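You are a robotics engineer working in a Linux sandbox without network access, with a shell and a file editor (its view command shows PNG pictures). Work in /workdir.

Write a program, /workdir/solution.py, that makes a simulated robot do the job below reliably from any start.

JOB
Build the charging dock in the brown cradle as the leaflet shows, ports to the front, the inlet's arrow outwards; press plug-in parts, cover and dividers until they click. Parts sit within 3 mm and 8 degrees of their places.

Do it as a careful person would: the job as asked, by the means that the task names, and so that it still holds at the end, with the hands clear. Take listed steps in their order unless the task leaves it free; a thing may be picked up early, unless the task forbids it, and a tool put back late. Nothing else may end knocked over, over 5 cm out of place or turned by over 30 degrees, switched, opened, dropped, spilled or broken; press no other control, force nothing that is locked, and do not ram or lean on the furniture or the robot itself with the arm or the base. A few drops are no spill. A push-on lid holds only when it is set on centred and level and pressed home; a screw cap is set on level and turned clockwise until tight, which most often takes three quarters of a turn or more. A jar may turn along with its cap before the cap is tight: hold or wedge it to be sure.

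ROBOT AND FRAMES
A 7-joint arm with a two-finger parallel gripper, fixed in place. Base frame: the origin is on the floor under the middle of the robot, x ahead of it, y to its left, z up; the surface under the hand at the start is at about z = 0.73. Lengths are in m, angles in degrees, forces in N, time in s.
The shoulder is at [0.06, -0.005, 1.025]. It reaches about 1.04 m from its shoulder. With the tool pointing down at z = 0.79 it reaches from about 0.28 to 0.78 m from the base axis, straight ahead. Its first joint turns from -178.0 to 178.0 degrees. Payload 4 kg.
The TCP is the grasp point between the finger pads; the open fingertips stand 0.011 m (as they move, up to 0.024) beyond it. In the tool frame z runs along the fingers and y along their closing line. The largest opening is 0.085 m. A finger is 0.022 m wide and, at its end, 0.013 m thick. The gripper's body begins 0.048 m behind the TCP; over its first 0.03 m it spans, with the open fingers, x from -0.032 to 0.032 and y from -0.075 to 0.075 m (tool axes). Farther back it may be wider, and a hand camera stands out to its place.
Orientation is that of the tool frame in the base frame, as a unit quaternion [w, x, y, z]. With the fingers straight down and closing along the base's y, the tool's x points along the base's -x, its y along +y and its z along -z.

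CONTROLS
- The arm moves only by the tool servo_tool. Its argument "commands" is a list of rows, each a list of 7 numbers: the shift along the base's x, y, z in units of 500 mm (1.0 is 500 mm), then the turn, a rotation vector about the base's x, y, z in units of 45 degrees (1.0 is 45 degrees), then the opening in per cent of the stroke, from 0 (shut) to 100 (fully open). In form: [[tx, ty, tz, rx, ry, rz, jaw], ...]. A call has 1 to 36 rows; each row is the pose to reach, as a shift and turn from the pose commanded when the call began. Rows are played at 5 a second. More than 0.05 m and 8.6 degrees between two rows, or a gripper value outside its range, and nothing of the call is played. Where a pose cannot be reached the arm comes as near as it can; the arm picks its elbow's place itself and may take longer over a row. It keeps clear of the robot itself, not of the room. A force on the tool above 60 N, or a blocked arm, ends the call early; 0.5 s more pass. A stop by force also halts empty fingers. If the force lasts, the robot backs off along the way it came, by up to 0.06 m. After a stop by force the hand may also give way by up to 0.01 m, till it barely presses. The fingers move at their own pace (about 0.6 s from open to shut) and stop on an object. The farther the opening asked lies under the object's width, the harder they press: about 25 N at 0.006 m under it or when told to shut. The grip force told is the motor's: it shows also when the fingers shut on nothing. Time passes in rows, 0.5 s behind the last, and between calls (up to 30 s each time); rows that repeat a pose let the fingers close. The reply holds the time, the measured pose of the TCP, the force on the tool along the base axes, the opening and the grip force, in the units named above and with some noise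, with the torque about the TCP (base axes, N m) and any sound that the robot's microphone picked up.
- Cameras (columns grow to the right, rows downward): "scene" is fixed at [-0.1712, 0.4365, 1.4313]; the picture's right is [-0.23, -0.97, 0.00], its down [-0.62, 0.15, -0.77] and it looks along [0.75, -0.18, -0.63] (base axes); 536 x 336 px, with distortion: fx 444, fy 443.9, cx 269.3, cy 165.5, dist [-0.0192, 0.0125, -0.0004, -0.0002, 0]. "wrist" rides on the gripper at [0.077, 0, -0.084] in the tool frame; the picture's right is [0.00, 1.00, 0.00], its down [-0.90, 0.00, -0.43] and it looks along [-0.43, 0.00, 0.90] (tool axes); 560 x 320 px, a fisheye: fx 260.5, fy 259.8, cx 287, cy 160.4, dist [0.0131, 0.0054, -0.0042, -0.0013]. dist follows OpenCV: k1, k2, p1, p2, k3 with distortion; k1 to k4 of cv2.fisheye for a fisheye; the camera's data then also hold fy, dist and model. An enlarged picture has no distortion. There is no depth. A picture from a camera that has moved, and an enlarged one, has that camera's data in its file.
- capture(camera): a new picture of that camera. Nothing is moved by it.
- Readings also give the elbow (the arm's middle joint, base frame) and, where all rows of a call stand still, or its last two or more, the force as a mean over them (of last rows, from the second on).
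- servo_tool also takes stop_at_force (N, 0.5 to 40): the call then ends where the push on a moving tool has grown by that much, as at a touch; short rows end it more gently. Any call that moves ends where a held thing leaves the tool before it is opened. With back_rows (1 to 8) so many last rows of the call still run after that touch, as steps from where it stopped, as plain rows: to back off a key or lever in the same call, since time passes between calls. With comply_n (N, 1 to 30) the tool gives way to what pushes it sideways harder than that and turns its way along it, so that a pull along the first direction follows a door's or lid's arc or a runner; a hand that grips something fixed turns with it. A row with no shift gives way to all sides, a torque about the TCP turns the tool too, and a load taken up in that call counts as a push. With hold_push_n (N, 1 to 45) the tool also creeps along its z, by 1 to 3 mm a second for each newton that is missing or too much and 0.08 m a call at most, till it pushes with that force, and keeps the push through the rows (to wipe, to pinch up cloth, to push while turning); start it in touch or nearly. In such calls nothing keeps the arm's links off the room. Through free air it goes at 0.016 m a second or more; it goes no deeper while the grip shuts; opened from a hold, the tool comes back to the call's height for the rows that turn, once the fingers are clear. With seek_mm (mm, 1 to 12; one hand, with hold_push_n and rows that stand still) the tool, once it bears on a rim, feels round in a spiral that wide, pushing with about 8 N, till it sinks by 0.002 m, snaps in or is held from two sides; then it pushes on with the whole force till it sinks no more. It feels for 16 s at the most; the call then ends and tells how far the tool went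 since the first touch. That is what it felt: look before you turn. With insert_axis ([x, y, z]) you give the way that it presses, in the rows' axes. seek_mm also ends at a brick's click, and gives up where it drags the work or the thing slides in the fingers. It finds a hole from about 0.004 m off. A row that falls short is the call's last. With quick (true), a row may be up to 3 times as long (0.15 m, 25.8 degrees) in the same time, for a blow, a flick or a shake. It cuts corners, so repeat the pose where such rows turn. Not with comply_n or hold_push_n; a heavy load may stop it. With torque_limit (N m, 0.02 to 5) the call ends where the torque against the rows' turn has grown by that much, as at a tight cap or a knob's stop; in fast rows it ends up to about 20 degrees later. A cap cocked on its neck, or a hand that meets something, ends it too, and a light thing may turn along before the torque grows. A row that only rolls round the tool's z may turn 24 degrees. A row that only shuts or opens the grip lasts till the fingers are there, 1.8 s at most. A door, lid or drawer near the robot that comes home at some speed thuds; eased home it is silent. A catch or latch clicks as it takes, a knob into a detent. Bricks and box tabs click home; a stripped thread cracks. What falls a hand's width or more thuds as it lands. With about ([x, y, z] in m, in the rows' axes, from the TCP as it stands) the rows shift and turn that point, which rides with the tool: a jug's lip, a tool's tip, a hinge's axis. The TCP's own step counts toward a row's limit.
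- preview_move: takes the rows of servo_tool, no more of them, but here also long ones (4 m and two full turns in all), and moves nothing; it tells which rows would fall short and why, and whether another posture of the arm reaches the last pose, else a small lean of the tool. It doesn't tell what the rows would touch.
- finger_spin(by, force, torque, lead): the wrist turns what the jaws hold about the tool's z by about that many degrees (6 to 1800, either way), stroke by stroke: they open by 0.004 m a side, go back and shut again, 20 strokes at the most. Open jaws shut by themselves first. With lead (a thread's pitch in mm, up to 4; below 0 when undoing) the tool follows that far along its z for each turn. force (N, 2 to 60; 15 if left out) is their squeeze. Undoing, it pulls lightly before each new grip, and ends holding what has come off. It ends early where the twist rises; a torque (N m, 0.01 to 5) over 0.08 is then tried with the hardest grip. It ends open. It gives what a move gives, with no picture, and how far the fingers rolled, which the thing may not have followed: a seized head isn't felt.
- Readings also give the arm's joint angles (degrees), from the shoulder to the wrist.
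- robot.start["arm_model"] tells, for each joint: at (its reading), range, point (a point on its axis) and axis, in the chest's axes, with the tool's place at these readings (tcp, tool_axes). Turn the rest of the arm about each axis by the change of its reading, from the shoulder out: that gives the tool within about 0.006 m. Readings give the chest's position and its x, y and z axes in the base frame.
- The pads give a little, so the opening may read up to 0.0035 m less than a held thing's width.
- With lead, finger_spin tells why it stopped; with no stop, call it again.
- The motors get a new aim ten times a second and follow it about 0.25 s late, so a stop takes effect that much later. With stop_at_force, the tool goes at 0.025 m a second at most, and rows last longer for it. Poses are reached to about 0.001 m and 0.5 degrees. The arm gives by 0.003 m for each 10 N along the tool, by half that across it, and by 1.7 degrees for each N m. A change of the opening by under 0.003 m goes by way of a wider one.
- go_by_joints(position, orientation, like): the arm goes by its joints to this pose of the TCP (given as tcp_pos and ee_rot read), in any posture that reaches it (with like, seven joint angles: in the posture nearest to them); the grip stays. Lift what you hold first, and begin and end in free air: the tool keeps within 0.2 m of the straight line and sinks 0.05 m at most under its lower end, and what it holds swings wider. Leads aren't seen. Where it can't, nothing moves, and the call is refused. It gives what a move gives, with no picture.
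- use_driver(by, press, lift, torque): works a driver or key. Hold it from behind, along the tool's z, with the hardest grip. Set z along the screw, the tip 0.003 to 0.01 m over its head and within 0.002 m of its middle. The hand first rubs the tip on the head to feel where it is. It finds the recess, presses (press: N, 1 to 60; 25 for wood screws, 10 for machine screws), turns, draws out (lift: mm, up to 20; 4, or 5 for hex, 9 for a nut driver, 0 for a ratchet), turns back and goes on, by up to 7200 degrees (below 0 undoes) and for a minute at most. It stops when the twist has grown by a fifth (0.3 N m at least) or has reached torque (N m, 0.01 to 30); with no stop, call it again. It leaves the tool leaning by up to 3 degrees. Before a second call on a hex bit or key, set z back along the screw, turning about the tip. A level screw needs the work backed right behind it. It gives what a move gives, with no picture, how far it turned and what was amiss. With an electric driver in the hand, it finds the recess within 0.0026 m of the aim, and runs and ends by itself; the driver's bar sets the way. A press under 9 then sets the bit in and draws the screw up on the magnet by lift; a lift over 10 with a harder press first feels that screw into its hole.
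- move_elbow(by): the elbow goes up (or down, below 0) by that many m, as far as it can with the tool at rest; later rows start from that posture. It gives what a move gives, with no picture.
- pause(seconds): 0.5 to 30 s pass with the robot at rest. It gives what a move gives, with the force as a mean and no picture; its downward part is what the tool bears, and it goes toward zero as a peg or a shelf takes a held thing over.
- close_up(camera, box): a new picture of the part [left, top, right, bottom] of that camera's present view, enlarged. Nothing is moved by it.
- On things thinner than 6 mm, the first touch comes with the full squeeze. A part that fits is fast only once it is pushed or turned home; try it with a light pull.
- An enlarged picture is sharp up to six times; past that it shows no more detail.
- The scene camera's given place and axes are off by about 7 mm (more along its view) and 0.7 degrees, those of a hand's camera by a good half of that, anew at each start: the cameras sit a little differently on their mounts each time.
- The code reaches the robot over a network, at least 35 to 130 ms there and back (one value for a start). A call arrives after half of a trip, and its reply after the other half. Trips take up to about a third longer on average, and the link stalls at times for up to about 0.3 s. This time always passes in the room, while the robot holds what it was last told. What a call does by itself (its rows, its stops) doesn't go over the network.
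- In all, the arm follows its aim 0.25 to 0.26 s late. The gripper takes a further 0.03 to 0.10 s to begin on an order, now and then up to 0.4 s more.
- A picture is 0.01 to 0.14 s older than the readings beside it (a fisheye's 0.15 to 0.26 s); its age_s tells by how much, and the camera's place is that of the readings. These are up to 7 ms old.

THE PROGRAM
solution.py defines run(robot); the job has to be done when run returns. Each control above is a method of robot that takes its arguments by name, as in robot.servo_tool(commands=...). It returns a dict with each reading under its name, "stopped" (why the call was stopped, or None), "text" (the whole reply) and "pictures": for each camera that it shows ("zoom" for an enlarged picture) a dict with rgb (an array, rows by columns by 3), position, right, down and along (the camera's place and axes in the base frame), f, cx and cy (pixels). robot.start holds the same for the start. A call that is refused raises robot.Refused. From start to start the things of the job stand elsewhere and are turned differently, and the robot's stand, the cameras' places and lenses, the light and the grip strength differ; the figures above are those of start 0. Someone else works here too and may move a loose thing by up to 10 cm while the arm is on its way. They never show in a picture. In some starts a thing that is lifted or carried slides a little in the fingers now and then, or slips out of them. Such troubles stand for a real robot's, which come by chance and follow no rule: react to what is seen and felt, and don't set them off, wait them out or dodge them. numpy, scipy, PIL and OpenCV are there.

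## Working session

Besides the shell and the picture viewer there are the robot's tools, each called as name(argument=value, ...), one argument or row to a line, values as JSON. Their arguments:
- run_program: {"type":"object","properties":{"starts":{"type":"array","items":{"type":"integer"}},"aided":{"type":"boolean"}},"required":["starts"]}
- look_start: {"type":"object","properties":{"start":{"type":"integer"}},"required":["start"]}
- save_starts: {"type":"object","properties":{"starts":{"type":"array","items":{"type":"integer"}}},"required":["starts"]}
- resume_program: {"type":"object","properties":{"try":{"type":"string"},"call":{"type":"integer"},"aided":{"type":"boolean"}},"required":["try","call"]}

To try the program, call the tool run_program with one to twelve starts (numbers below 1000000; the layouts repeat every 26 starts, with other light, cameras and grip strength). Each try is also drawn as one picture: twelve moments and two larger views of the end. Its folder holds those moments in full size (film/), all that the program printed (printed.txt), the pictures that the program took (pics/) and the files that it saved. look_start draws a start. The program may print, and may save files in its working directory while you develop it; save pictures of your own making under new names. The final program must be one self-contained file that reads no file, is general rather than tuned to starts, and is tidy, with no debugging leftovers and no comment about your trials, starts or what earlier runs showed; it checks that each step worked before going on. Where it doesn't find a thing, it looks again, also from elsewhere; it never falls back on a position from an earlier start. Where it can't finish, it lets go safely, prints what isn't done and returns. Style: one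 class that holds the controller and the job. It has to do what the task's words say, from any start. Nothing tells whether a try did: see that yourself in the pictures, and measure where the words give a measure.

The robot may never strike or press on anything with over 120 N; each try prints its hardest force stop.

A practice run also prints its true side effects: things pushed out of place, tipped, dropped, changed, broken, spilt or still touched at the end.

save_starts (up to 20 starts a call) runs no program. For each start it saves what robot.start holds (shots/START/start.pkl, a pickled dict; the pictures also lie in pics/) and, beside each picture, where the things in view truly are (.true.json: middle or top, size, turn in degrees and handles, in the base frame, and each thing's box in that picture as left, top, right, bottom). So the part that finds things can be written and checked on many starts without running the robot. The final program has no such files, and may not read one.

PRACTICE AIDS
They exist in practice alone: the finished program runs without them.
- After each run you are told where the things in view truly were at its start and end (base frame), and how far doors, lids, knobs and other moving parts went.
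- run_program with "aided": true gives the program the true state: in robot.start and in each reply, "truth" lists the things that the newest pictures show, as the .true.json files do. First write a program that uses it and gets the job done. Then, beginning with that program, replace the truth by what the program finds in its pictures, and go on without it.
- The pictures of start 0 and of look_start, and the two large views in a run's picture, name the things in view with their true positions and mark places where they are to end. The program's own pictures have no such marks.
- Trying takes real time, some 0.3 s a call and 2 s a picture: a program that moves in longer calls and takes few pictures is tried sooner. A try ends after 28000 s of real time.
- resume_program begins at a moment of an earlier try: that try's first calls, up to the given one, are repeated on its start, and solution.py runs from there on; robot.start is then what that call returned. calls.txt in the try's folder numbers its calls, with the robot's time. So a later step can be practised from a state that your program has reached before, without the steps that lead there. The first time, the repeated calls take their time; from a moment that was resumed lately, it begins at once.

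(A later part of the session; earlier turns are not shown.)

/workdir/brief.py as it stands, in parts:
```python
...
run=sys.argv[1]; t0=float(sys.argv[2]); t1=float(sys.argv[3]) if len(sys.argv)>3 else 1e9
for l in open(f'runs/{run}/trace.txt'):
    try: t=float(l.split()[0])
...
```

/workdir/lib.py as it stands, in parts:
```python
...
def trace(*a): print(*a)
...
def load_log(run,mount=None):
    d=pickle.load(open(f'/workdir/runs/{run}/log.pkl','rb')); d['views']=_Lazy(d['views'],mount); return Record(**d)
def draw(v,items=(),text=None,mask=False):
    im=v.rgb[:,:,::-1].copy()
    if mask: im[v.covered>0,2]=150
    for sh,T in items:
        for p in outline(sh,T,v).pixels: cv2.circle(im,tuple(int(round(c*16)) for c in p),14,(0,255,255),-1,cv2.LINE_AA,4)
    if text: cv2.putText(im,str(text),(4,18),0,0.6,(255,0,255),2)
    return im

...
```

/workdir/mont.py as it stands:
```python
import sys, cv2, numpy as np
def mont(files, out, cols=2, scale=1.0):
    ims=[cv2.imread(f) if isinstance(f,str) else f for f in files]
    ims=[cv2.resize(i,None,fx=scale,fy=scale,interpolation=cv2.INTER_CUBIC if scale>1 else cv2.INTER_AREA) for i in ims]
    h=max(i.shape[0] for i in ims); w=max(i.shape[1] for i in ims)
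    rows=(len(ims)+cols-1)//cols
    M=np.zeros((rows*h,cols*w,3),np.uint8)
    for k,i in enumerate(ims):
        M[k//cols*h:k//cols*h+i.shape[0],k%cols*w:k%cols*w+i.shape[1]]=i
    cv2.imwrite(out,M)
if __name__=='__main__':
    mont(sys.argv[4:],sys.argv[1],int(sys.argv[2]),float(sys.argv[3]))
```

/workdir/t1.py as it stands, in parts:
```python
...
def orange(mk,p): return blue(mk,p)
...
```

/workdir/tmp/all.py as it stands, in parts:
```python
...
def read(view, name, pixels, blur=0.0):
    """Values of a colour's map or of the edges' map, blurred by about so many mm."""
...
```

run_program(
  starts=[80,105,88,104,81,84,85,86,89,90,91,93],
)

```text
start 80: the program ran to its end; ended at 1595 s after 875 calls; force stops 0; side effects: none; picture: runs/035_start80/film.png
truly, at the start (base frame, m): dock case middle [0.45, 0.528, 0.738], turned -49.0 degrees; main board middle [0.842, 0.175, 0.739], turned 39.0 degrees; mains inlet middle [0.334, 0.519, 0.743], turned -179.0 degrees; insulating wall middle [0.403, 0.423, 0.751], turned -45.0 degrees; small fan middle [0.274, 0.452, 0.745], turned -102.0 degrees; fuse carrier middle [0.599, 0.397, 0.751], turned 45.0 degrees; heat sink middle [0.279, 0.507, 0.743], turned 167.0 degrees; heat sink middle [0.467, 0.208, 0.743], turned -91.0 degrees; blue port module middle [0.392, 0.364, 0.751], turned 135.0 degrees; orange port module middle [0.388, 0.265, 0.743], turned 110.0 degrees; blue port module middle [0.601, 0.179, 0.738], turned 62.0 degrees; blue port module middle [0.582, 0.372, 0.745], turned 167.0 degrees; orange port module middle [0.542, 0.129, 0.743], turned -165.0 degrees; dock cover middle [0.684, 0.081, 0.748], turned 107.0 degrees; teal divider middle [0.47, 0.356, 0.765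], turned -45.0 degrees; teal divider middle [0.503, 0.323, 0.765], turned -45.0 degrees
truly, at the end (base frame, m): dock case middle [0.62, 0.35, 0.746], turned -45.0 degrees; dock cover middle [0.62, 0.35, 0.767], turned -45.0 degrees; teal divider middle [0.666, 0.303, 0.807], turned -45.0 degrees; teal divider middle [0.635, 0.335, 0.807], turned -45.0 degrees; teal divider middle [0.573, 0.397, 0.807], turned -45.0 degrees; teal divider middle [0.604, 0.366, 0.807], turned -45.0 degrees; dock leaflet middle [0.731, 0.462, 0.863], turned -45.0 degrees; beige kit tray middle [0.452, 0.341, 0.737], turned -45.0 degrees; wide usb plug middle [0.857, 0.078, 0.735], turned -45.0 degrees; orange charger middle [0.936, 0.126, 0.74], turned -45.0 degrees; white lead middle [0.816, 0.007, 0.733]
The dock is built.

start 105: the program ran to its end; ended at 2090 s after 1128 calls; force stops 0; side effects: none; picture: runs/035_start105/film.png
truly, at the start (base frame, m): dock case middle [0.794, 0.038, 0.738], turned -139.0 degrees; main board middle [0.438, -0.314, 0.739], turned -44.0 degrees; mains inlet middle [0.802, 0.19, 0.743], turned 105.0 degrees; insulating wall middle [0.706, 0.092, 0.751], turned -135.0 degrees; small fan middle [0.517, 0.066, 0.745], turned 130.0 degrees; fuse carrier middle [0.762, 0.166, 0.742], turned -167.0 degrees; heat sink middle [0.73, 0.224, 0.743], turned 13.0 degrees; heat sink middle [0.462, -0.004, 0.743], turned -14.0 degrees; blue port module middle [0.745, 0.118, 0.752], turned 42.0 degrees; orange port module middle [0.654, -0.115, 0.751], turned 75.0 degrees; blue port module middle [0.93, -0.049, 0.738], turned 111.0 degrees; blue port module middle [0.786, 0.137, 0.743], turned -79.0 degrees; orange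 port module middle [0.66, 0.215, 0.743], turned -15.0 degrees; dock cover middle [0.367, -0.197, 0.748], turned -135.0 degrees; teal divider middle [0.639, 0.025, 0.765], turned -135.0 degrees; teal divider middle [0.606, -0.008, 0.765], turned -135.0 degrees
truly, at the end (base frame, m): dock case middle [0.634, -0.124, 0.746], turned -135.0 degrees; dock cover middle [0.634, -0.124, 0.767], turned -135.0 degrees; teal divider middle [0.618, -0.139, 0.807], turned -135.0 degrees; teal divider middle [0.587, -0.17, 0.807], turned -135.0 degrees; teal divider middle [0.649, -0.108, 0.807], turned -135.0 degrees; teal divider middle [0.68, -0.077, 0.807], turned -135.0 degrees; dock leaflet middle [0.745, -0.236, 0.863], turned -135.0 degrees; beige kit tray middle [0.622, 0.042, 0.737], turned -135.0 degrees; wide usb plug middle [0.361, -0.362, 0.735], turned -135.0 degrees
The dock is built.

start 88: the program ran to its end; ended at 1710 s after 926 calls; force stops 0; side effects: none; picture: runs/035_start88/film.png
truly, at the start (base frame, m): dock case middle [0.38, 0.59, 0.738], turned -44.0 degrees; main board middle [0.694, 0.247, 0.739], turned -103.0 degrees; mains inlet middle [0.468, 0.695, 0.743], turned 173.0 degrees; insulating wall middle [0.332, 0.493, 0.751], turned -45.0 degrees; small fan middle [0.442, 0.216, 0.745], turned -141.0 degrees; fuse carrier middle [0.248, 0.565, 0.742], turned 43.0 degrees; heat sink middle [0.353, 0.303, 0.743], turned -155.0 degrees; heat sink middle [0.317, 0.348, 0.743], turned -96.0 degrees; blue port module middle [0.58, 0.396, 0.745], turned -132.0 degrees; orange port module middle [0.56, 0.416, 0.745], turned -151.0 degrees; blue port module middle [0.186, 0.498, 0.738], turned -16.0 degrees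; blue port module middle [0.278, 0.413, 0.738], turned 129.0 degrees; orange port module middle [0.548, 0.34, 0.738], turned -145.0 degrees; dock cover middle [0.593, 0.164, 0.748], turned -36.0 degrees; teal divider middle [0.399, 0.427, 0.765], turned -45.0 degrees; teal divider middle [0.432, 0.394, 0.765], turned -45.0 degrees
truly, at the end (base frame, m): dock case middle [0.548, 0.42, 0.746], turned -45.0 degrees; dock cover middle [0.548, 0.42, 0.767], turned -45.0 degrees; teal divider middle [0.594, 0.374, 0.807], turned -45.0 degrees; teal divider middle [0.501, 0.467, 0.807], turned -45.0 degrees; teal divider middle [0.532, 0.436, 0.807], turned -45.0 degrees; teal divider middle [0.563, 0.405, 0.807], turned -45.0 degrees; dock leaflet middle [0.66, 0.533, 0.863], turned -45.0 degrees; beige kit tray middle [0.382, 0.41, 0.737], turned -45.0 degrees; wide usb plug middle [0.787, 0.149, 0.735], turned -45.0 degrees; orange charger middle [0.865, 0.197, 0.74], turned -45.0 degrees; white lead middle [0.746, 0.077, 0.733]
The dock is built.

start 104: the program ran to its end; ended at 1191 s after 702 calls; force stops 0; side effects: none; picture: runs/035_start104/film.png
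truly, at the start (base frame, m): dock case middle [0.449, 0.518, 0.738], turned -45.0 degrees; main board middle [0.808, 0.141, 0.739], turned -104.0 degrees; mains inlet middle [0.342, 0.529, 0.743], turned -143.0 degrees; insulating wall middle [0.403, 0.423, 0.751], turned -45.0 degrees; small fan middle [0.619, 0.368, 0.753], turned -80.0 degrees; fuse carrier middle [0.508, 0.631, 0.742], turned -118.0 degrees; heat sink middle [0.646, 0.218, 0.743], turned -82.0 degrees; heat sink middle [0.455, 0.208, 0.743], turned -66.0 degrees; blue port module middle [0.51, 0.189, 0.742], turned 91.0 degrees; orange port module middle [0.341, 0.323, 0.743], turned -94.0 degrees; blue port module middle [0.57, 0.14, 0.738], turned 34.0 degrees; blue port module middle [0.714, 0.232, 0.737], turned 140.0 degrees; orange port module middle [0.724, 0.182, 0.743], turned -11.0 degrees; dock cover middle [0.685, 0.075, 0.748], turned 133.0 degrees; teal divider middle [0.47, 0.356, 0.765], turned -45.0 degrees; teal divider middle [0.503, 0.323, 0.765], turned -45.0 degrees
truly, at the end (base frame, m): dock case middle [0.619, 0.349, 0.746], turned -45.0 degrees; dock cover middle [0.619, 0.349, 0.767], turned -45.0 degrees; teal divider middle [0.634, 0.333, 0.807], turned -45.0 degrees; teal divider middle [0.572, 0.396, 0.807], turned -45.0 degrees; teal divider middle [0.603, 0.365, 0.807], turned -45.0 degrees; teal divider middle [0.665, 0.302, 0.807], turned -45.0 degrees; dock leaflet middle [0.731, 0.462, 0.863], turned -45.0 degrees; beige kit tray middle [0.453, 0.339, 0.737], turned -45.0 degrees; wide usb plug middle [0.857, 0.078, 0.735], turned -45.0 degrees; orange charger middle [0.936, 0.126, 0.74], turned -45.0 degrees; white lead middle [0.816, 0.007, 0.733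]
The dock is built.

start 81: the program ran to its end; ended at 1416 s after 804 calls; force stops 0; side effects: none; picture: runs/035_start81/film.png
truly, at the start (base frame, m): dock case middle [0.438, 0.464, 0.738], turned -42.0 degrees; main board middle [0.782, 0.071, 0.739], turned -84.0 degrees; mains inlet middle [0.307, 0.433, 0.743], turned 124.0 degrees; insulating wall middle [0.403, 0.352, 0.751], turned -45.0 degrees; small fan middle [0.572, 0.563, 0.745], turned 121.0 degrees; fuse carrier middle [0.586, 0.334, 0.75], turned -68.0 degrees; heat sink middle [0.397, 0.192, 0.743], turned 63.0 degrees; heat sink middle [0.252, 0.346, 0.743], turned 92.0 degrees; blue port module middle [0.475, 0.135, 0.737], turned 95.0 degrees; orange port module middle [0.347, 0.253, 0.743], turned 125.0 degrees; blue port module middle [0.352, 0.467, 0.738], turned 112.0 degrees; blue port module middle [0.416, 0.397, 0.738], turned 43.0 degrees; orange port module middle [0.554, 0.095, 0.739], turned 17.0 degrees; dock cover middle [0.675, -0.005, 0.748], turned 142.0 degrees; teal divider middle [0.47, 0.286, 0.765], turned -45.0 degrees; teal divider middle [0.503, 0.252, 0.765], turned -45.0 degrees
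truly, at the end (base frame, m): dock case middle [0.619, 0.279, 0.746], turned -45.0 degrees; dock cover middle [0.619, 0.279, 0.767], turned -45.0 degrees; teal divider middle [0.573, 0.326, 0.807], turned -46.0 degrees; teal divider middle [0.603, 0.294, 0.807], turned -45.0 degrees; teal divider middle [0.665, 0.232, 0.807], turned -45.0 degrees; teal divider middle [0.634, 0.263, 0.807], turned -46.0 degrees; dock leaflet middle [0.742, 0.384, 0.863], turned -44.0 degrees; beige kit tray middle [0.452, 0.268, 0.737], turned -45.0 degrees; wide usb plug middle [0.857, 0.007, 0.735], turned -45.0 degrees; orange charger middle [0.936, 0.056, 0.74], turned -45.0 degrees; white lead middle [0.816, -0.064, 0.733]
The dock is built.

start 84: the program ran to its end; ended at 1582 s after 828 calls; force stops 0; side effects: none; picture: runs/035_start84/film.png
truly, at the start (base frame, m): dock case middle [0.233, 0.738, 0.738], turned -47.0 degrees; main board middle [0.571, 0.355, 0.739], turned -20.0 degrees; mains inlet middle [0.286, 0.826, 0.743], turned 127.0 degrees; insulating wall middle [0.191, 0.635, 0.751], turned -45.0 degrees; small fan middle [0.231, 0.45, 0.745], turned 108.0 degrees; fuse carrier middle [0.121, 0.725, 0.742], turned -58.0 degrees; heat sink middle [0.067, 0.585, 0.743], turned -60.0 degrees; heat sink middle [0.434, 0.452, 0.743], turned 73.0 degrees; blue port module middle [0.07, 0.682, 0.738], turned -11.0 degrees; orange port module middle [0.43, 0.274, 0.738], turned -120.0 degrees; blue port module middle [0.389, 0.295, 0.737], turned 59.0 degrees; blue port module middle [0.476, 0.419, 0.738], turned 95.0 degrees; orange port module middle [0.532, 0.456, 0.743], turned 55.0 degrees; dock cover middle [0.44, 0.347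, 0.748], turned -45.0 degrees; teal divider middle [0.258, 0.568, 0.765], turned -45.0 degrees; teal divider middle [0.291, 0.535, 0.765], turned -45.0 degrees
truly, at the end (base frame, m): dock case middle [0.407, 0.562, 0.746], turned -45.0 degrees; dock cover middle [0.407, 0.562, 0.767], turned -45.0 degrees; teal divider middle [0.423, 0.547, 0.807], turned -45.0 degrees; teal divider middle [0.392, 0.578, 0.807], turned -45.0 degrees; teal divider middle [0.454, 0.516, 0.807], turned -45.0 degrees; teal divider middle [0.361, 0.609, 0.807], turned -45.0 degrees; dock leaflet middle [0.519, 0.674, 0.863], turned -45.0 degrees; beige kit tray middle [0.241, 0.552, 0.737], turned -45.0 degrees; wide usb plug middle [0.645, 0.29, 0.735], turned -45.0 degrees
The dock is built.

start 85: the program ran to its end; ended at 1585 s after 866 calls; force stops 0; side effects: none; picture: runs/035_start85/film.png
truly, at the start (base frame, m): dock case middle [0.103, 0.635, 0.738], turned 2.0 degrees; main board middle [0.619, 0.678, 0.739], turned 81.0 degrees; mains inlet middle [0.053, 0.728, 0.743], turned 61.0 degrees; insulating wall middle [0.114, 0.527, 0.751], turned 1.0 degrees; small fan middle [0.294, 0.624, 0.753], turned -41.0 degrees; fuse carrier middle [-0.002, 0.539, 0.742], turned 146.0 degrees; heat sink middle [0.124, 0.412, 0.743], turned 129.0 degrees; heat sink middle [0.211, 0.63, 0.737], turned 11.0 degrees; blue port module middle [0.009, 0.478, 0.737], turned 70.0 degrees; orange port module middle [0.057, 0.576, 0.743], turned 151.0 degrees; blue port module middle [0.45, 0.478, 0.738], turned 155.0 degrees; blue port module middle [0.583, 0.467, 0.738], turned 95.0 degrees; orange port module middle [0.529, 0.615, 0.743], turned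 78.0 degrees; dock cover middle [0.518, 0.522, 0.748], turned -1.0 degrees; teal divider middle [0.208, 0.528, 0.765], turned 1.0 degrees; teal divider middle [0.255, 0.529, 0.765], turned 1.0 degrees
truly, at the end (base frame, m): dock case middle [0.339, 0.634, 0.746], turned 0.0 degrees; dock cover middle [0.339, 0.634, 0.767], turned 0.0 degrees; teal divider middle [0.405, 0.634, 0.807], turned 0.0 degrees; teal divider middle [0.361, 0.634, 0.807], turned 0.0 degrees; teal divider middle [0.273, 0.634, 0.807], turned 0.0 degrees; teal divider middle [0.317, 0.634, 0.807], turned 0.0 degrees; dock leaflet middle [0.318, 0.794, 0.863], turned 1.0 degrees; beige kit tray middle [0.208, 0.504, 0.737], turned 1.0 degrees; wide usb plug middle [0.701, 0.611, 0.735], turned 0.0 degrees; orange charger middle [0.722, 0.701, 0.74], turned 0.0 degrees
The dock is built.

start 86: the program ran to its end; ended at 1296 s after 728 calls; force stops 0; side effects: none; picture: runs/035_start86/film.png
truly, at the start (base frame, m): dock case middle [0.522, 0.376, 0.738], turned -43.0 degrees; main board middle [0.881, 0.034, 0.739], turned 131.0 degrees; mains inlet middle [0.38, 0.374, 0.743], turned 99.0 degrees; insulating wall middle [0.474, 0.281, 0.751], turned -45.0 degrees; small fan middle [0.697, 0.192, 0.753], turned 35.0 degrees; fuse carrier middle [0.489, 0.135, 0.742], turned -16.0 degrees; heat sink middle [0.451, 0.148, 0.743], turned -28.0 degrees; heat sink middle [0.511, 0.098, 0.743], turned -34.0 degrees; blue port module middle [0.552, 0.277, 0.738], turned 133.0 degrees; orange port module middle [0.786, 0.016, 0.743], turned -39.0 degrees; blue port module middle [0.37, 0.243, 0.738], turned 128.0 degrees; blue port module middle [0.482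, 0.349, 0.739], turned 84.0 degrees; orange port module middle [0.672, 0.058, 0.743], turned -63.0 degrees; dock cover middle [0.763, -0.053, 0.748], turned -49.0 degrees; teal divider middle [0.54, 0.215, 0.765], turned -45.0 degrees; teal divider middle [0.574, 0.182, 0.765], turned -45.0 degrees
truly, at the end (base frame, m): dock case middle [0.69, 0.209, 0.746], turned -45.0 degrees; dock cover middle [0.69, 0.209, 0.767], turned -45.0 degrees; teal divider middle [0.643, 0.255, 0.807], turned -45.0 degrees; teal divider middle [0.705, 0.193, 0.807], turned -45.0 degrees; teal divider middle [0.674, 0.224, 0.807], turned -45.0 degrees; teal divider middle [0.736, 0.162, 0.807], turned -45.0 degrees; dock leaflet middle [0.802, 0.321, 0.863], turned -45.0 degrees; beige kit tray middle [0.523, 0.198, 0.737], turned -45.0 degrees; wide usb plug middle [0.928, -0.063, 0.735], turned -45.0 degrees; orange charger middle [1.006, -0.015, 0.74], turned -45.0 degrees; white lead middle [0.887, -0.135, 0.733]
The dock is built.

start 89: the program ran to its end; ended at 1672 s after 874 calls; force stops 0; side effects: none; picture: runs/035_start89/film.png
truly, at the start (base frame, m): dock case middle [0.225, 0.74, 0.738], turned -36.0 degrees; main board middle [0.645, 0.409, 0.739], turned -102.0 degrees; mains inlet middle [0.097, 0.703, 0.743], turned 138.0 degrees; insulating wall middle [0.191, 0.635, 0.751], turned -45.0 degrees; small fan middle [0.184, 0.494, 0.745], turned 73.0 degrees; fuse carrier middle [0.359, 0.633, 0.746], turned -132.0 degrees; heat sink middle [0.427, 0.56, 0.751], turned -88.0 degrees; heat sink middle [0.077, 0.666, 0.743], turned 175.0 degrees; blue port module middle [0.259, 0.422, 0.738], turned 134.0 degrees; orange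 port module middle [0.219, 0.443, 0.743], turned -37.0 degrees; blue port module middle [0.359, 0.609, 0.745], turned -101.0 degrees; blue port module middle [0.376, 0.335, 0.737], turned -168.0 degrees; orange port module middle [0.11, 0.567, 0.743], turned -130.0 degrees; dock cover middle [0.464, 0.338, 0.748], turned -52.0 degrees; teal divider middle [0.258, 0.568, 0.765], turned -45.0 degrees; teal divider middle [0.291, 0.535, 0.765], turned -45.0 degrees
truly, at the end (base frame, m): dock case middle [0.408, 0.562, 0.746], turned -45.0 degrees; dock cover middle [0.408, 0.562, 0.767], turned -45.0 degrees; teal divider middle [0.454, 0.515, 0.807], turned -45.0 degrees; teal divider middle [0.361, 0.609, 0.807], turned -45.0 degrees; teal divider middle [0.392, 0.578, 0.807], turned -45.0 degrees; teal divider middle [0.423, 0.547, 0.807], turned -45.0 degrees; dock leaflet middle [0.519, 0.674, 0.863], turned -45.0 degrees; beige kit tray middle [0.241, 0.551, 0.737], turned -45.0 degrees; wide usb plug middle [0.645, 0.29, 0.735], turned -45.0 degrees
The dock is built.

start 90: the program ran to its end; ended at 1616 s after 845 calls; force stops 0; side effects: none; picture: runs/035_start90/film.png
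truly, at the start (base frame, m): dock case middle [0.522, 0.376, 0.738], turned -43.0 degrees; main board middle [0.838, -0.019, 0.739], turned -46.0 degrees; mains inlet middle [0.603, 0.215, 0.743], turned -134.0 degrees; insulating wall middle [0.474, 0.281, 0.751], turned -45.0 degrees; small fan middle [0.501, 0.322, 0.745], turned 41.0 degrees; fuse carrier middle [0.703, 0.172, 0.75], turned -74.0 degrees; heat sink middle [0.355, 0.265, 0.743], turned 10.0 degrees; heat sink middle [0.56, 0.417, 0.743], turned -21.0 degrees; blue port module middle [0.492, 0.105, 0.737], turned -75.0 degrees; orange port module middle [0.628, 0.189, 0.739], turned -45.0 degrees; blue port module middle [0.595, 0.007, 0.737], turned -5.0 degrees; blue port module middle [0.433, 0.184, 0.737], turned -36.0 degrees; orange port module middle [0.689, 0.081, 0.743], turned -154.0 degrees; dock cover middle [0.717, -0.041, 0.748], turned -42.0 degrees; teal divider middle [0.54, 0.215, 0.765], turned -45.0 degrees; teal divider middle [0.574, 0.182, 0.765], turned -45.0 degrees
truly, at the end (base frame, m): dock case middle [0.689, 0.208, 0.746], turned -45.0 degrees; dock cover middle [0.689, 0.208, 0.767], turned -45.0 degrees; teal divider middle [0.705, 0.192, 0.807], turned -45.0 degrees; teal divider middle [0.736, 0.161, 0.807], turned -45.0 degrees; teal divider middle [0.643, 0.255, 0.807], turned -45.0 degrees; teal divider middle [0.674, 0.224, 0.807], turned -45.0 degrees; dock leaflet middle [0.802, 0.321, 0.863], turned -45.0 degrees; beige kit tray middle [0.522, 0.199, 0.737], turned -45.0 degrees; wide usb plug middle [0.928, -0.063, 0.735], turned -45.0 degrees; orange charger middle [1.006, -0.015, 0.74], turned -45.0 degrees; white lead middle [0.887, -0.135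, 0.733]
The dock is built.

start 91: the program ran to its end; ended at 1411 s after 772 calls; force stops 0; side effects: none; picture: runs/035_start91/film.png
truly, at the start (base frame, m): dock case middle [0.167, 0.726, 0.738], turned -44.0 degrees; main board middle [0.54, 0.444, 0.739], turned 45.0 degrees; mains inlet middle [0.045, 0.721, 0.743], turned 37.0 degrees; insulating wall middle [0.12, 0.635, 0.751], turned -45.0 degrees; small fan middle [0.255, 0.65, 0.745], turned 131.0 degrees; fuse carrier middle [0.312, 0.561, 0.75], turned 51.0 degrees; heat sink middle [0.256, 0.348, 0.743], turned -77.0 degrees; heat sink middle [0.38, 0.442, 0.743], turned 61.0 degrees; blue port module middle [0.047, 0.567, 0.738], turned 126.0 degrees; orange port module middle [0.357, 0.565, 0.751], turned -147.0 degrees; blue port module middle [0.332, 0.397, 0.737], turned 84.0 degrees; blue port module middle [0.435, 0.443, 0.737], turned 32.0 degrees; orange port module middle [0.418, 0.359, 0.743], turned 30.0 degrees; dock cover middle [0.389, 0.272, 0.748], turned 144.0 degrees; teal divider middle [0.187, 0.568, 0.765], turned -45.0 degrees; teal divider middle [0.22, 0.535, 0.765], turned -45.0 degrees
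truly, at the end (base frame, m): dock case middle [0.336, 0.562, 0.746], turned -45.0 degrees; dock cover middle [0.336, 0.562, 0.767], turned -45.0 degrees; teal divider middle [0.289, 0.608, 0.807], turned -45.0 degrees; teal divider middle [0.321, 0.578, 0.807], turned -45.0 degrees; teal divider middle [0.383, 0.516, 0.807], turned -44.0 degrees; teal divider middle [0.352, 0.547, 0.807], turned -45.0 degrees; dock leaflet middle [0.423, 0.705, 0.863], turned -46.0 degrees; beige kit tray middle [0.17, 0.551, 0.737], turned -45.0 degrees; wide usb plug middle [0.575, 0.29, 0.735], turned -45.0 degrees
The dock is built.

start 93: the program ran to its end; ended at 1680 s after 875 calls; force stops 0; side effects: none; picture: runs/035_start93/film.png
truly, at the start (base frame, m): dock case middle [0.521, 0.394, 0.738], turned -43.0 degrees; main board middle [0.817, 0.038, 0.739], turned 139.0 degrees; mains inlet middle [0.364, 0.306, 0.743], turned 86.0 degrees; insulating wall middle [0.491, 0.275, 0.751], turned -45.0 degrees; small fan middle [0.641, 0.271, 0.753], turned -83.0 degrees; fuse carrier middle [0.403, 0.219, 0.742], turned 130.0 degrees; heat sink middle [0.603, 0.004, 0.743], turned 84.0 degrees; heat sink middle [0.708, 0.196, 0.751], turned -56.0 degrees; blue port module middle [0.698, -0.07, 0.737], turned -106.0 degrees; orange port module middle [0.485, 0.118, 0.743], turned -4.0 degrees; blue port module middle [0.57, 0.058, 0.737], turned 64.0 degrees; blue port module middle [0.38, 0.371, 0.737], turned -161.0 degrees; orange port module middle [0.66, 0.028, 0.743], turned 103.0 degrees; dock cover middle [0.778, -0.052, 0.748], turned -46.0 degrees; teal divider middle [0.557, 0.209, 0.765], turned -45.0 degrees; teal divider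 middle [0.59, 0.176, 0.765], turned -45.0 degrees
truly, at the end (base frame, m): dock case middle [0.689, 0.208, 0.746], turned -45.0 degrees; dock cover middle [0.689, 0.208, 0.767], turned -45.0 degrees; teal divider middle [0.673, 0.224, 0.807], turned -44.0 degrees; teal divider middle [0.704, 0.193, 0.807], turned -45.0 degrees; teal divider middle [0.735, 0.162, 0.807], turned -44.0 degrees; teal divider middle [0.642, 0.255, 0.807], turned -45.0 degrees; dock leaflet middle [0.818, 0.307, 0.863], turned -44.0 degrees; beige kit tray middle [0.54, 0.192, 0.737], turned -45.0 degrees; wide usb plug middle [0.928, -0.063, 0.735], turned -45.0 degrees; orange charger middle [1.006, -0.015, 0.74], turned -45.0 degrees; white lead middle [0.887, -0.135, 0.733]
The dock is built.
```

```bash
cd /workdir && for r in runs/035_*; do echo "== $r $(tail -1 $r/trace.txt)"; grep -E '!!|CRASH|prise|rake |squeezed|refused|thud|pop|crack' $r/trace.txt | cut -c1-170; echo "snaps $(grep -o snap $r/texts.txt | wc -l) pops $(grep -E 'heard.*pop' $r/texts.txt | wc -l)"; done; cat vt.py
```

```text
== runs/035_start104 1190 end real 2038 cpu 238 MB 261
1190 !! The dock is built.
snaps 13 pops 0
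== runs/035_start105 2090 end real 3220 cpu 473 MB 294
 221 !! Trouble: the arm was stopped on its way: the held thing left the tool; the commanded pose is now the measured one
 222 !! The board has slipped out.
 494 !! Trouble: the arm was stopped on its way: the held thing left the tool; the commanded pose is now the measured one
 495 !! The inlet has slipped out.
 951 rake blue [935. -61. 766.] [909.  36. 766.] [ 0.53 -0.54 -0.66]
1186 !! Trouble: the tray was not where it had been
1260 !! Trouble: the tray was not where it had been
1355 !! Trouble: the tray was not where it had been
1434 !! Trouble: the tray was not where it had been
1459   #760 go_by at False F 5 w 0.0 the held thing left the tool; the commanded pose is now the measured o thud 
1462 !! Looking from elsewhere: the arm was stopped on its way: the held thing left the tool; the commanded pose is now the measured one
1518 !! Trouble: the tray was not where it had been
1519 !! The blue has slipped out.
1668 !! Trouble: the arm was stopped on its way: the held thing left the tool; the commanded pose is now the measured one
1669 !! The blue has slipped out.
2090 !! The dock is built.
snaps 13 pops 0
== runs/035_start80 1595 end real 2508 cpu 298 MB 296
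 628 prise blue width 37.3
 644 squeezed 1.5 w 35.9
 646 squeezed 5.5 w 32.7
 956 !! The blue has slipped out.
 959 !! Trouble: the blue is no longer in the hand
1523 !! Trouble: the divider would not go into the cover
1595 !! The dock is built.
snaps 13 pops 0
== runs/035_start81 1416 end real 2433 cpu 314 MB 230
1416 !! The dock is built.
snaps 13 pops 0
== runs/035_start84 1582 end real 2466 cpu 320 MB 253
 125 !! Trouble: the case has moved
1558   #816 servo at False F 1 w 16.8  pop 
1582 !! The dock is built.
snaps 14 pops 1
== runs/035_start85 1585 end real 2363 cpu 259 MB 248
 511 !! Trouble: the fingers did not close well on the sink
 779 refused [ 63.   29.9  -1.6  70.  115.  -52.8 -28.8] [ 77.  30.   0.  70.  57.  19. -14.] [ 324.  759. 1231.]
1180 refused [ 74.6  41.5  -1.7  84.   -0.5  12.  -26.6] [ 77.  36.   0. 130.  13. -85.   1.] [ 130.  619. 1105.]
1585 !! The dock is built.
snaps 13 pops 0
== runs/035_start86 1296 end real 2169 cpu 264 MB 229
 219 !! Trouble: the board has moved
1296 !! The dock is built.
snaps 13 pops 0
== runs/035_start88 1710 end real 2663 cpu 363 MB 285
 304 !! The case has slipped out.
 304 !! Trouble: the case is no longer in the hand
1579   #848 servo at False F 0 w 16.8  pop 
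1639   #883 servo at False F 1 w 16.9  pop 
1710 !! The dock is built.
snaps 15 pops 2
== runs/035_start89 1672 end real 2544 cpu 337 MB 250
 281 !! Trouble: the fingers did not close well on the fuse
1648   #862 servo at False F 1 w 16.8  pop 
1672 !! The dock is built.
snaps 14 pops 1
== runs/035_start90 1616 end real 2556 cpu 349 MB 246
 157 !! Trouble: the arm was stopped on its way: the held thing left the tool; the commanded pose is now the measured one
 158 !! The case has slipped out.
 296 !! The board has slipped out.
 296 !! Trouble: the board is no longer in the hand
 299 !! Looking from elsewhere: the arm was stopped on its way: the held thing left the tool; the commanded pose is now the measured one
 768 !! Trouble: the blue has moved
1616 !! The dock is built.
snaps 13 pops 0
== runs/035_start91 1411 end real 2294 cpu 267 MB 237
1411 !! The dock is built.
snaps 13 pops 0
== runs/035_start93 1680 end real 2531 cpu 329 MB 235
 852 !! The blue has slipped out.
 855 !! Trouble: the blue is no longer in the hand
1061 !! The blue has slipped out.
1061 !! Trouble: the blue is no longer in the hand
1680 !! The dock is built.
snaps 13 pops 0
# views by time: vt.py cols scale RUN:t,t,t ... (the last view up to each time)
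from lib import *
ims=[]
for a in sys.argv[3:]:
    run,nums=a.split(':'); run=run if '_' in run else os.environ.get('B','024')+'_start'+run; d=load_log(run); ts=np.array([l['t'] for l in d.views.L])
    for t in map(float,nums.split(',')):
        n=int(np.searchsorted(ts,t+0.6)-1); v=d.views[n]; nxt=d.views.L[min(n+1,len(ts)-1)]
        items=[(SHAPES[k],T) for k,T in v.log.get('items') or []]
        if not items: items=[(SHAPES[k],T) for k,T,s in nxt['things'] if T is not None and k not in('leaflet','cradle') and np.linalg.norm(apply(T,SHAPES[k].middle)-v.log['point'])<45]
        if os.environ.get('PLAIN'): items=[]
        ims.append(cv2.resize(draw(v,items,run.split('start')[1]+':%d t%d'%(n,t)),(512,512)))
mont(ims,'tmp/a.png',int(sys.argv[1]),float(sys.argv[2]))
```

```bash
cd /workdir && cat > t81.py <<'EOF'
# the view while the cover is held over the case / the last view before the cover step
from lib import *
import re
ims=[]
for run in sys.argv[1:]:
    tr=open(f'runs/{run}/trace.txt').read()
    part=tr[:tr.index('=== step 13')]
    n=int(re.findall(r'after orange.* view (\d+)',part)[-1])
    d=load_log(run); v=d.views[n]
    ims.append(cv2.resize(draw(v,[],run.split('start')[1]),(512,512)))
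mont(ims,'tmp/a.png',4,0.8)
EOF
python3 t81.py $(cd runs; ls -d 035_*); for r in runs/035_*; do echo $r; grep -E ' after ' $r/trace.txt | awk '{printf "%s%s %s %s | ", $3,$4,$5,$6}' | cut -c1-700; echo; done
```

```text
runs/035_start104
case(0.0 0.5 -0.0 | board(-0.1 0.8 0.0 | fan(-0.1 -0.5 -0.0 | wall(0.4 -0.7 0.0 | inlet(0.2 0.3 -0.0 | sink(0.6 0.5 0.0 | sink(0.6 -0.1 0.0 | fuse(-0.3 -0.3 -0.0 | blue(0.1 -0.5 0.0 | orange(0.1 0.8 0.0 | blue(0.8 -0.3 0.0 | blue(0.7 0.7 0.0 | orange(-0.0 0.6 0.0 | cover(0.4 0.2 0.0 | divider(-0.3 0.1 -0.0 | divider(-0.2 0.0 -0.0 | divider(0.1 -0.0 0.0 | divider(-0.2 -0.2 0.0 | 

runs/035_start105
case(-0.4 0.5 -0.0 | board(-0.4 0.0 0.0 | fan(-0.2 -0.2 -0.0 | wall(0.2 -0.1 0.0 | inlet(-0.2 -0.7 0.0 | sink(-0.8 0.1 0.0 | sink(-0.4 -0.3 0.0 | fuse(-0.3 0.9 -0.0 | blue(-1.1 1.0 0.0 | orange(-0.2 0.1 0.0 | blue(-0.5 0.2 -0.0 | blue(-0.1 0.2 0.0 | orange(-0.1 0.1 0.0 | cover(0.0 0.1 0.0 | divider(0.1 -0.2 0.0 | divider(0.2 0.0 0.0 | divider(0.2 0.0 0.0 | divider(0.4 0.2 0.0 | 

runs/035_start80
case(-1.2 0.5 -0.0 | board(-0.2 0.8 -0.0 | fan(-0.2 1.1 -0.0 | wall(-0.2 -0.0 0.0 | inlet(0.1 -0.5 -0.0 | sink(0.1 0.2 0.0 | sink(0.2 0.4 0.0 | fuse(-0.2 -0.2 0.0 | blue(0.6 -0.0 0.0 | orange(0.4 0.6 0.0 | orange(0.4 1.7 -0.0 | blue(0.1 1.1 -0.0 | blue(0.5 0.1 0.0 | orange(0.1 0.8 0.0 | cover(1.4 0.1 0.0 | divider(-0.1 0.1 -0.0 | divider(-0.2 0.1 0.0 | divider(0.1 0.1 0.0 | divider(0.1 0.1 0.0 | 

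runs/035_start81
case(0.3 0.1 -0.0 | board(0.3 0.0 -0.0 | fan(-0.3 -0.1 -0.0 | wall(0.2 -0.7 0.0 | inlet(0.6 -0.0 0.0 | sink(0.5 -0.8 0.0 | sink(-0.6 -0.2 0.0 | fuse(-0.4 0.9 0.0 | blue(-0.7 -0.1 0.0 | orange(0.4 -0.3 0.0 | blue(-0.3 0.2 0.0 | blue(0.4 -0.0 0.0 | orange(0.3 0.7 0.0 | cover(0.5 -0.1 0.0 | divider(0.0 -0.0 -0.0 | divider(0.1 0.1 0.0 | divider(0.0 -0.1 0.0 | divider(0.2 -0.1 0.0 | 

runs/035_start84
case(0.5 0.2 -0.0 | board(-0.5 0.9 0.0 | fan(0.1 -0.8 -0.0 | wall(0.4 0.4 -0.0 | inlet(-0.0 0.1 0.0 | sink(0.4 0.3 0.0 | sink(0.4 0.4 0.0 | fuse(-0.2 1.0 -0.0 | blue(-0.0 0.1 0.0 | orange(-0.6 0.0 0.0 | blue(-0.5 0.1 0.0 | blue(-0.5 -0.8 0.0 | orange(-0.7 0.8 0.0 | cover(-0.0 0.3 0.0 | divider(-0.2 -0.1 0.0 | divider(0.1 -0.1 0.0 | divider(-0.2 0.2 -0.0 | divider(0.3 0.2 -0.0 | 

runs/035_start85
case(-0.0 0.3 -0.0 | board(-0.3 0.5 -0.0 | fan(-0.6 0.5 0.0 | wall(0.1 0.0 -0.0 | inlet(0.8 0.1 -0.0 | sink(-0.4 -0.1 0.0 | sink(0.2 -0.0 0.0 | fuse(1.1 1.0 -0.0 | blue(0.1 0.2 -0.0 | orange(0.3 1.2 0.0 | blue(-0.0 0.1 -0.0 | blue(0.1 0.2 -0.0 | orange(0.2 -0.4 0.0 | cover(0.2 -0.4 0.0 | divider(-0.1 0.3 -0.0 | divider(-0.1 0.1 -0.0 | divider(0.1 0.2 -0.0 | divider(-0.0 -0.1 0.0 | 

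runs/035_start86
case(0.5 0.4 -0.0 | board(0.3 0.5 0.0 | fan(-0.8 0.0 0.0 | wall(-0.1 -0.3 0.0 | inlet(-0.2 -0.7 0.0 | sink(0.4 -0.7 0.0 | sink(-0.0 0.7 0.0 | fuse(-0.0 -0.6 0.0 | blue(-0.2 0.2 0.0 | orange(0.6 0.5 0.0 | blue(0.2 -0.1 0.0 | blue(0.6 1.0 0.0 | orange(1.6 0.2 0.0 | cover(-0.3 0.0 0.0 | divider(-0.1 0.0 0.0 | divider(-0.1 0.1 0.0 | divider(-0.2 -0.2 0.0 | divider(-0.1 0.3 0.0 | 

runs/035_start88
case(-0.3 0.1 -0.0 | board(-0.5 -0.1 0.0 | fan(0.1 0.3 -0.0 | wall(0.5 0.1 0.0 | inlet(0.1 0.5 -0.0 | sink(0.4 0.2 0.0 | sink(-0.5 -0.4 0.0 | fuse(-0.3 0.6 -0.0 | blue(-0.0 -0.4 0.0 | orange(-0.2 0.8 0.0 | blue(0.4 0.3 0.0 | blue(-0.0 0.8 0.0 | orange(0.7 0.2 0.0 | cover(0.5 -0.1 0.0 | divider(0.3 0.1 -0.0 | divider(0.6 -0.3 -0.0 | divider(0.7 -0.0 -0.0 | divider(-0.1 0.2 -0.0 | 

runs/035_start89
case(0.5 0.4 -0.0 | board(-0.1 0.0 0.0 | fan(-0.5 -0.1 -0.0 | wall(0.1 0.1 -0.0 | inlet(0.2 -0.6 0.0 | sink(0.7 -0.4 0.0 | sink(0.9 -0.7 0.0 | fuse(-0.3 -0.5 0.0 | blue(-0.9 -0.2 0.0 | orange(0.2 -0.5 0.0 | blue(-0.0 0.6 0.0 | blue(0.2 0.8 0.0 | orange(-0.3 -0.4 0.0 | cover(-0.0 0.1 0.0 | divider(-0.2 -0.2 0.0 | divider(-0.1 0.2 -0.0 | divider(0.2 0.2 -0.0 | divider(0.2 0.1 -0.0 | 

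runs/035_start90
case(0.7 0.1 -0.0 | board(0.3 0.8 -0.0 | fan(0.6 -0.0 -0.0 | wall(0.1 0.2 0.0 | inlet(0.2 0.3 -0.0 | sink(-0.1 -0.4 0.0 | sink(0.5 -0.1 0.0 | fuse(-0.7 -1.1 0.0 | blue(-0.5 -0.3 0.0 | orange(-0.1 -1.1 0.0 | blue(0.4 1.1 -0.0 | blue(0.6 0.1 0.0 | orange(1.1 -0.4 0.0 | cover(0.2 -0.1 0.0 | divider(-0.0 -0.3 0.0 | divider(-0.4 -0.2 0.0 | divider(0.4 -0.2 -0.0 | divider(0.3 -0.1 0.0 | 

runs/035_start91
case(0.7 -0.3 -0.0 | board(0.1 0.7 0.0 | fan(-0.0 -0.2 0.0 | wall(-0.8 0.1 -0.0 | inlet(0.6 -0.1 0.0 | sink(0.2 -0.1 0.0 | sink(0.7 0.5 0.0 | fuse(-0.3 -0.6 0.0 | blue(-0.4 -0.5 0.0 | orange(0.2 -0.0 -0.0 | blue(-0.6 0.3 -0.0 | blue(-0.1 -0.1 -0.0 | orange(-0.4 -0.1 0.0 | cover(0.0 -0.2 0.0 | divider(0.3 -0.0 0.0 | divider(-0.2 0.0 0.0 | divider(-0.1 -0.1 0.0 | divider(0.0 0.1 0.0 | 

runs/035_start93
case(0.2 0.1 -0.0 | board(-0.6 -0.0 0.0 | fan(0.3 0.0 -0.0 | wall(-0.3 -0.4 0.0 | inlet(-0.4 -1.1 0.0 | sink(-0.1 -0.1 0.0 | sink(0.7 0.5 0.0 | fuse(0.5 -0.6 0.0 | blue(0.4 0.4 0.0 | orange(0.7 1.1 0.0 | blue(-0.4 0.2 0.0 | blue(0.6 0.6 0.0 | orange(0.2 0.1 0.0 | cover(-0.3 -0.6 0.0 | divider(-0.1 -0.2 -0.0 | divider(-0.4 0.0 -0.0 | divider(-0.1 -0.2 0.0 | divider(-0.3 0.1 -0.0 | 
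```

View /workdir/tmp/a.png

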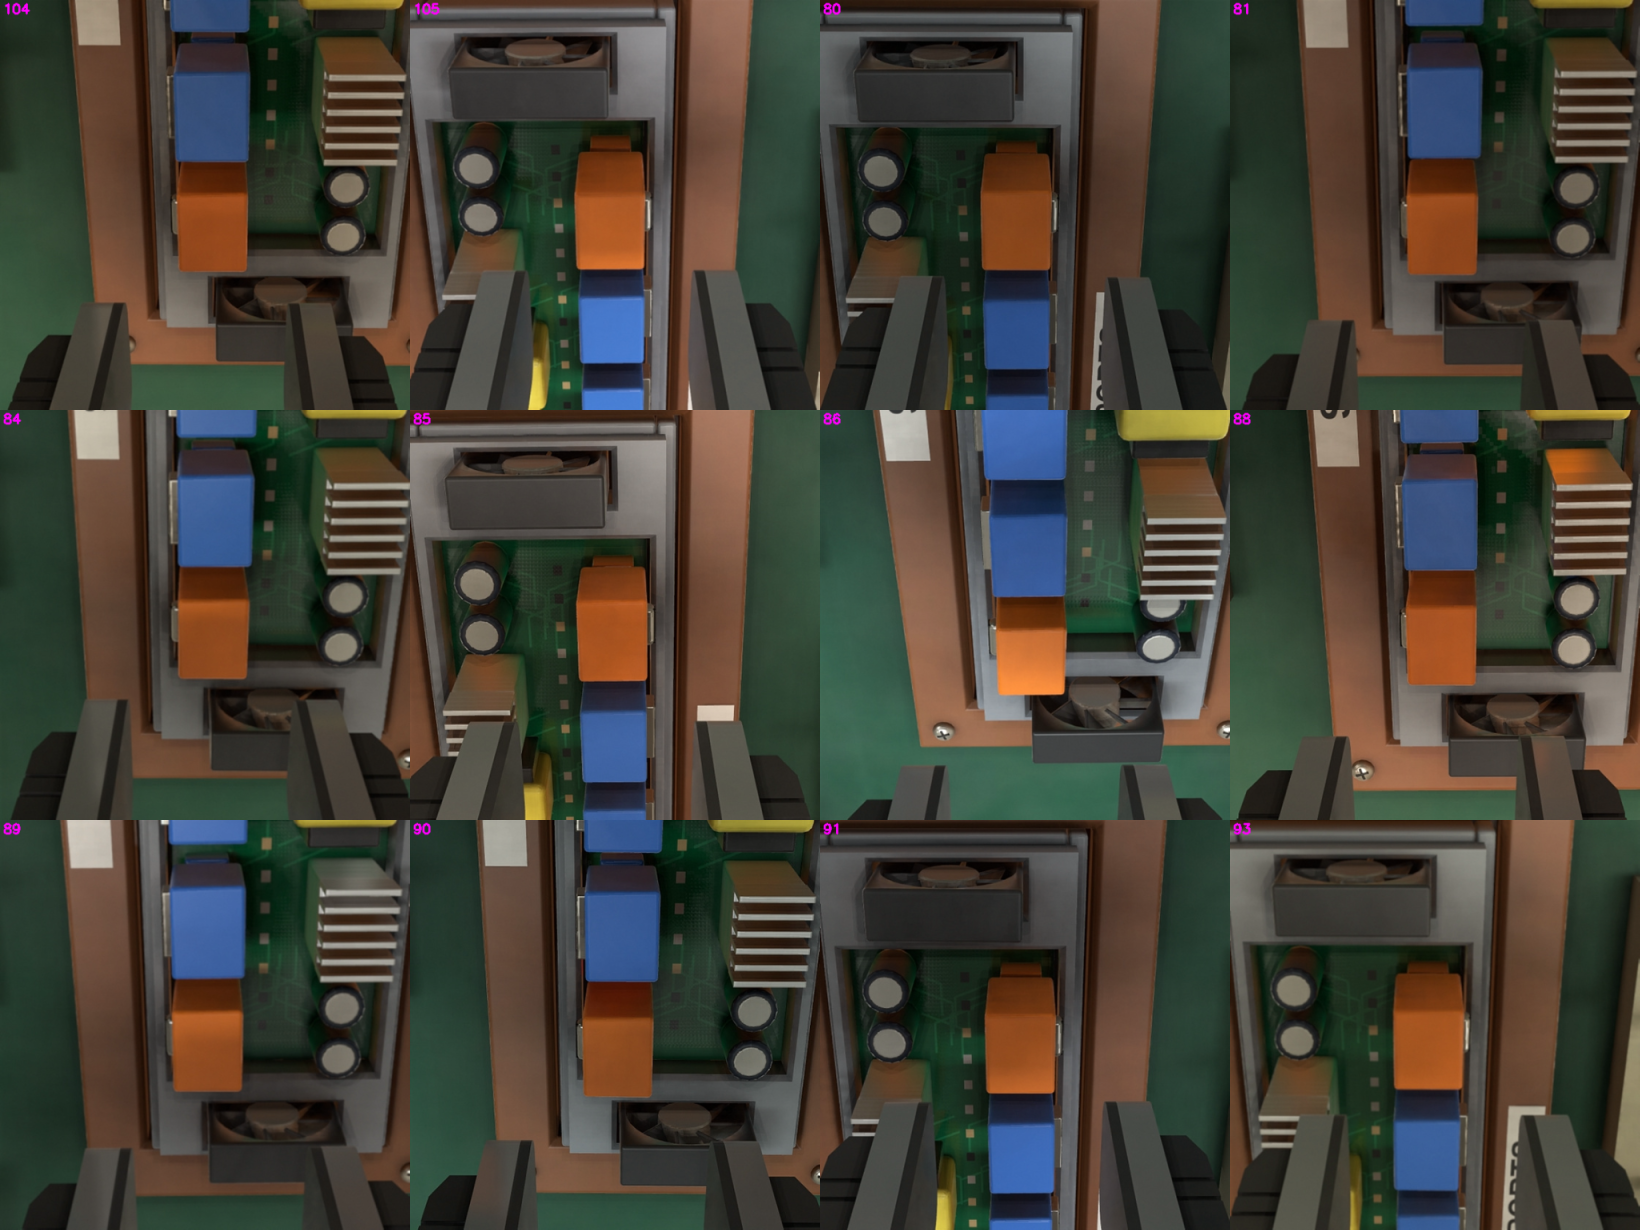

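```bash
cd /workdir && sed -e 's/after orange/after inlet/' t81.py > t82.py && python3 t82.py $(cd runs; ls -d 035_*) && cp tmp/a.png tmp/b.png && ls runs/035_start80/film | tr '\n' ' ' && sed -n '/=== step 10/,/=== step 12/p' runs/035_start105/trace.txt | cut -c1-190 | head -120
```

```text
00_0s.png 01_40s.png 02_127s.png 03_186s.png 04_265s.png 05_372s.png 06_572s.png 07_796s.png 08_987s.png 09_1156s.png 10_1426s.png 11_1595s.png  861 === step 10 blue call 472 real 1649
 880 inspect blue 0.90 lead 0.13
 880 plan blue > board  cost 4.9 w 14.0 margins [6. 3.] tilts 21 15
 900 hover blue verdict 0.93 change (0.4 0.3 0.1 | 0.6 -1.0 -1.2) view 88
 906 gripped blue width 13.9 for 14.0 off (0.7 0.1 -0.1 | -0.3 0.2 0.1)
 926 refit board (0.4 0.3 -0.0 | 0.0 0.0 -0.1) 0.76
 926 slide None view 89
 929   #500 servo stop4 at [-0.1 -0.1  4.3] F 2 w 13.9 touch 
 931   #501 servo stop10 at [ 0.4  0.4 -0.6] F 2 w 13.9 touch snap 
 933 put blue (-0.3 -0.2 -0.5 | -0.3 -0.3 -0.1)
 938 after blue (-0.5 0.2 -0.0 | -0.0 -0.0 0.2) 0.82 0.83 lead 0.00 view 90
 938 === step 11 blue call 506 real 1777
 951 inspect blue 0.87 lead 0.18
 951 rake blue [935. -61. 766.] [909.  36. 766.] [ 0.53 -0.54 -0.66]
 995 inspect blue 0.85 lead 0.19
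 995 plan blue > None  cost 24.6 w 18.0 margins [6. 6.] tilts 30 30
1016 hover blue verdict 0.85 change (-0.3 0.4 -0.1 | -0.7 -0.4 0.5) view 95
1021 gripped blue width 18.0 for 18.0 off (0.4 -0.1 -0.3 | 0.0 -0.3 0.0)
1037   #549 servo stop3 at [ 0.2 -0.  -0.8] F 1 w 18.0 touch 
1039 put blue (-0.0 -0.8 0.1 | 0.2 -0.3 -0.1)
1059 inspect blue 0.87 lead 0.21
1059 plan blue > tray  cost 15.6 w 18.0 margins [6. 6.] tilts 15 75
1082 hover blue verdict 0.84 change (0.1 0.3 0.2 | -0.5 0.0 0.1) view 98
1088 gripped blue width 17.8 for 18.0 off (0.2 -0.1 0.1 | 0.0 0.1 -0.1)
1110 refit tray (0.0 0.0 0.0 | 0.0 0.0 0.0) 0.00
1186 tray 0.93 (0.1 0.1 0.1 | 0.0 -0.0 -0.0)
1186 !! Trouble: the tray was not where it had been
1186 === step 11 blue call 616 real 2132
1194 refit tray (0.0 0.0 0.0 | 0.0 0.0 0.0) 0.00
1260 tray 0.91 (-0.0 -0.1 -0.1 | -0.0 0.0 0.0)
1260 !! Trouble: the tray was not where it had been
1260 === step 11 blue call 659 real 2249
1278 refit tray (0.0 0.0 0.0 | 0.0 0.0 0.0) 0.00
1355 tray 0.91 (-0.1 -0.0 0.2 | -0.0 -0.0 -0.0)
1355 !! Trouble: the tray was not where it had been
1355 === step 11 blue call 705 real 2399
1366 refit tray (0.0 0.0 0.0 | 0.0 0.0 0.0) 0.00
1434 tray 0.91 (0.1 -0.0 -0.0 | -0.0 0.0 -0.0)
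1434 !! Trouble: the tray was not where it had been
1434 === step 11 blue call 749 real 2501
1452 refit tray (0.0 0.0 0.0 | 0.0 0.0 0.0) 0.00
1459   #760 go_by at False F 5 w 0.0 the held thing left the tool; the commanded pose is now the measured o thud 
1462 !! Looking from elsewhere: the arm was stopped on its way: the held thing left the tool; the commanded pose is now the measured one
1518 tray 0.95 (-0.0 -0.0 -0.0 | -0.0 -0.0 -0.0)
1518 !! Trouble: the tray was not where it had been
1518 === step 11 blue call 797 real 2602
1519 !! The blue has slipped out.
1542 tray 0.95 (-0.1 0.0 -0.1 | -0.0 0.0 0.0)
1542 found blue 0.43 [ 29. -15.  19.] [-0.01 -0.83 -0.56]
1542 found divider 0.84 [  31. -101.   35.] [0.   0.01 1.  ]
1603 tray 0.96 (0.0 0.1 -0.0 | 0.0 0.0 -0.0)
1603 found blue 0.84 [ 125. -151.    7.] [-0.01  0.98  0.2 ]
1617 inspect blue 0.91 lead 0.24
1628 inspect blue 0.93 lead 0.23
1628 plan blue > None  cost 23.8 w 20.0 margins [6. 6.] tilts 21 15
1649 hover blue verdict 0.94 change (-0.1 -0.0 0.3 | 0.2 -0.3 -0.0) view 183
1654 gripped blue width 19.9 for 20.0 off (0.3 0.0 -0.3 | 0.1 0.2 -0.0)
1664   #868 go_by at False F 1 w 0.2 the held thing left the tool; the commanded pose is now the measured o 
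1668 !! Trouble: the arm was stopped on its way: the held thing left the tool; the commanded pose is now the measured one
1668 === step 11 blue call 869 real 2766
1669 !! The blue has slipped out.
1689 found blue 0.76 [246.  -7.   8.] [-0.04 -1.   -0.  ]
1702 inspect blue 0.83 lead 0.21
1711 inspect blue 0.89 lead 0.21
1711 plan blue > tray  cost 14.4 w 18.0 margins [6. 6.] tilts 41 45
1733 hover blue verdict 0.81 change (-0.0 0.3 -0.4 | -0.5 0.5 0.1) view 191
1738 gripped blue width 17.9 for 18.0 off (-0.0 -0.7 0.3 | -0.1 -0.2 0.3)
1754 refit tray (-0.3 0.4 0.0 | 0.0 0.0 0.0) 0.82
1754 slide None view 192
1757   #912 servo stop3 at [-0.2  0.5  1.7] F 1 w 17.9 touch 
1759 put blue (-0.2 -0.4 1.7 | 0.1 -0.1 0.3)
1775 inspect blue 0.90 lead 0.12
1775 plan blue > board  cost 3.3 w 14.0 margins [6.  1.7] tilts 2 0
1784 hover blue verdict 0.92 change (-0.1 0.0 0.0 | -0.7 -0.5 1.0) view 195
1789 gripped blue width 13.8 for 14.0 off (-0.2 -0.2 -0.1 | -0.1 0.1 0.3)
1798 refit board (0.2 0.1 -0.0 | 0.0 0.0 0.0) 0.75
1798 slide None view 196
1800   #939 servo stop4 at [0.  0.2 4.6] F 1 w 13.8 touch 
1802   #940 servo stop10 at [ 0.5  0.8 -0. ] F 1 w 13.8 touch snap 
1805 put blue (-0.7 -0.3 -0.0 | -0.1 -0.2 0.1)
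1810 after blue (-0.1 0.2 0.0 | -0.0 -0.0 0.7) 0.83 0.82 lead -0.00 view 197
1810 === step 12 orange call 945 real 2908
```

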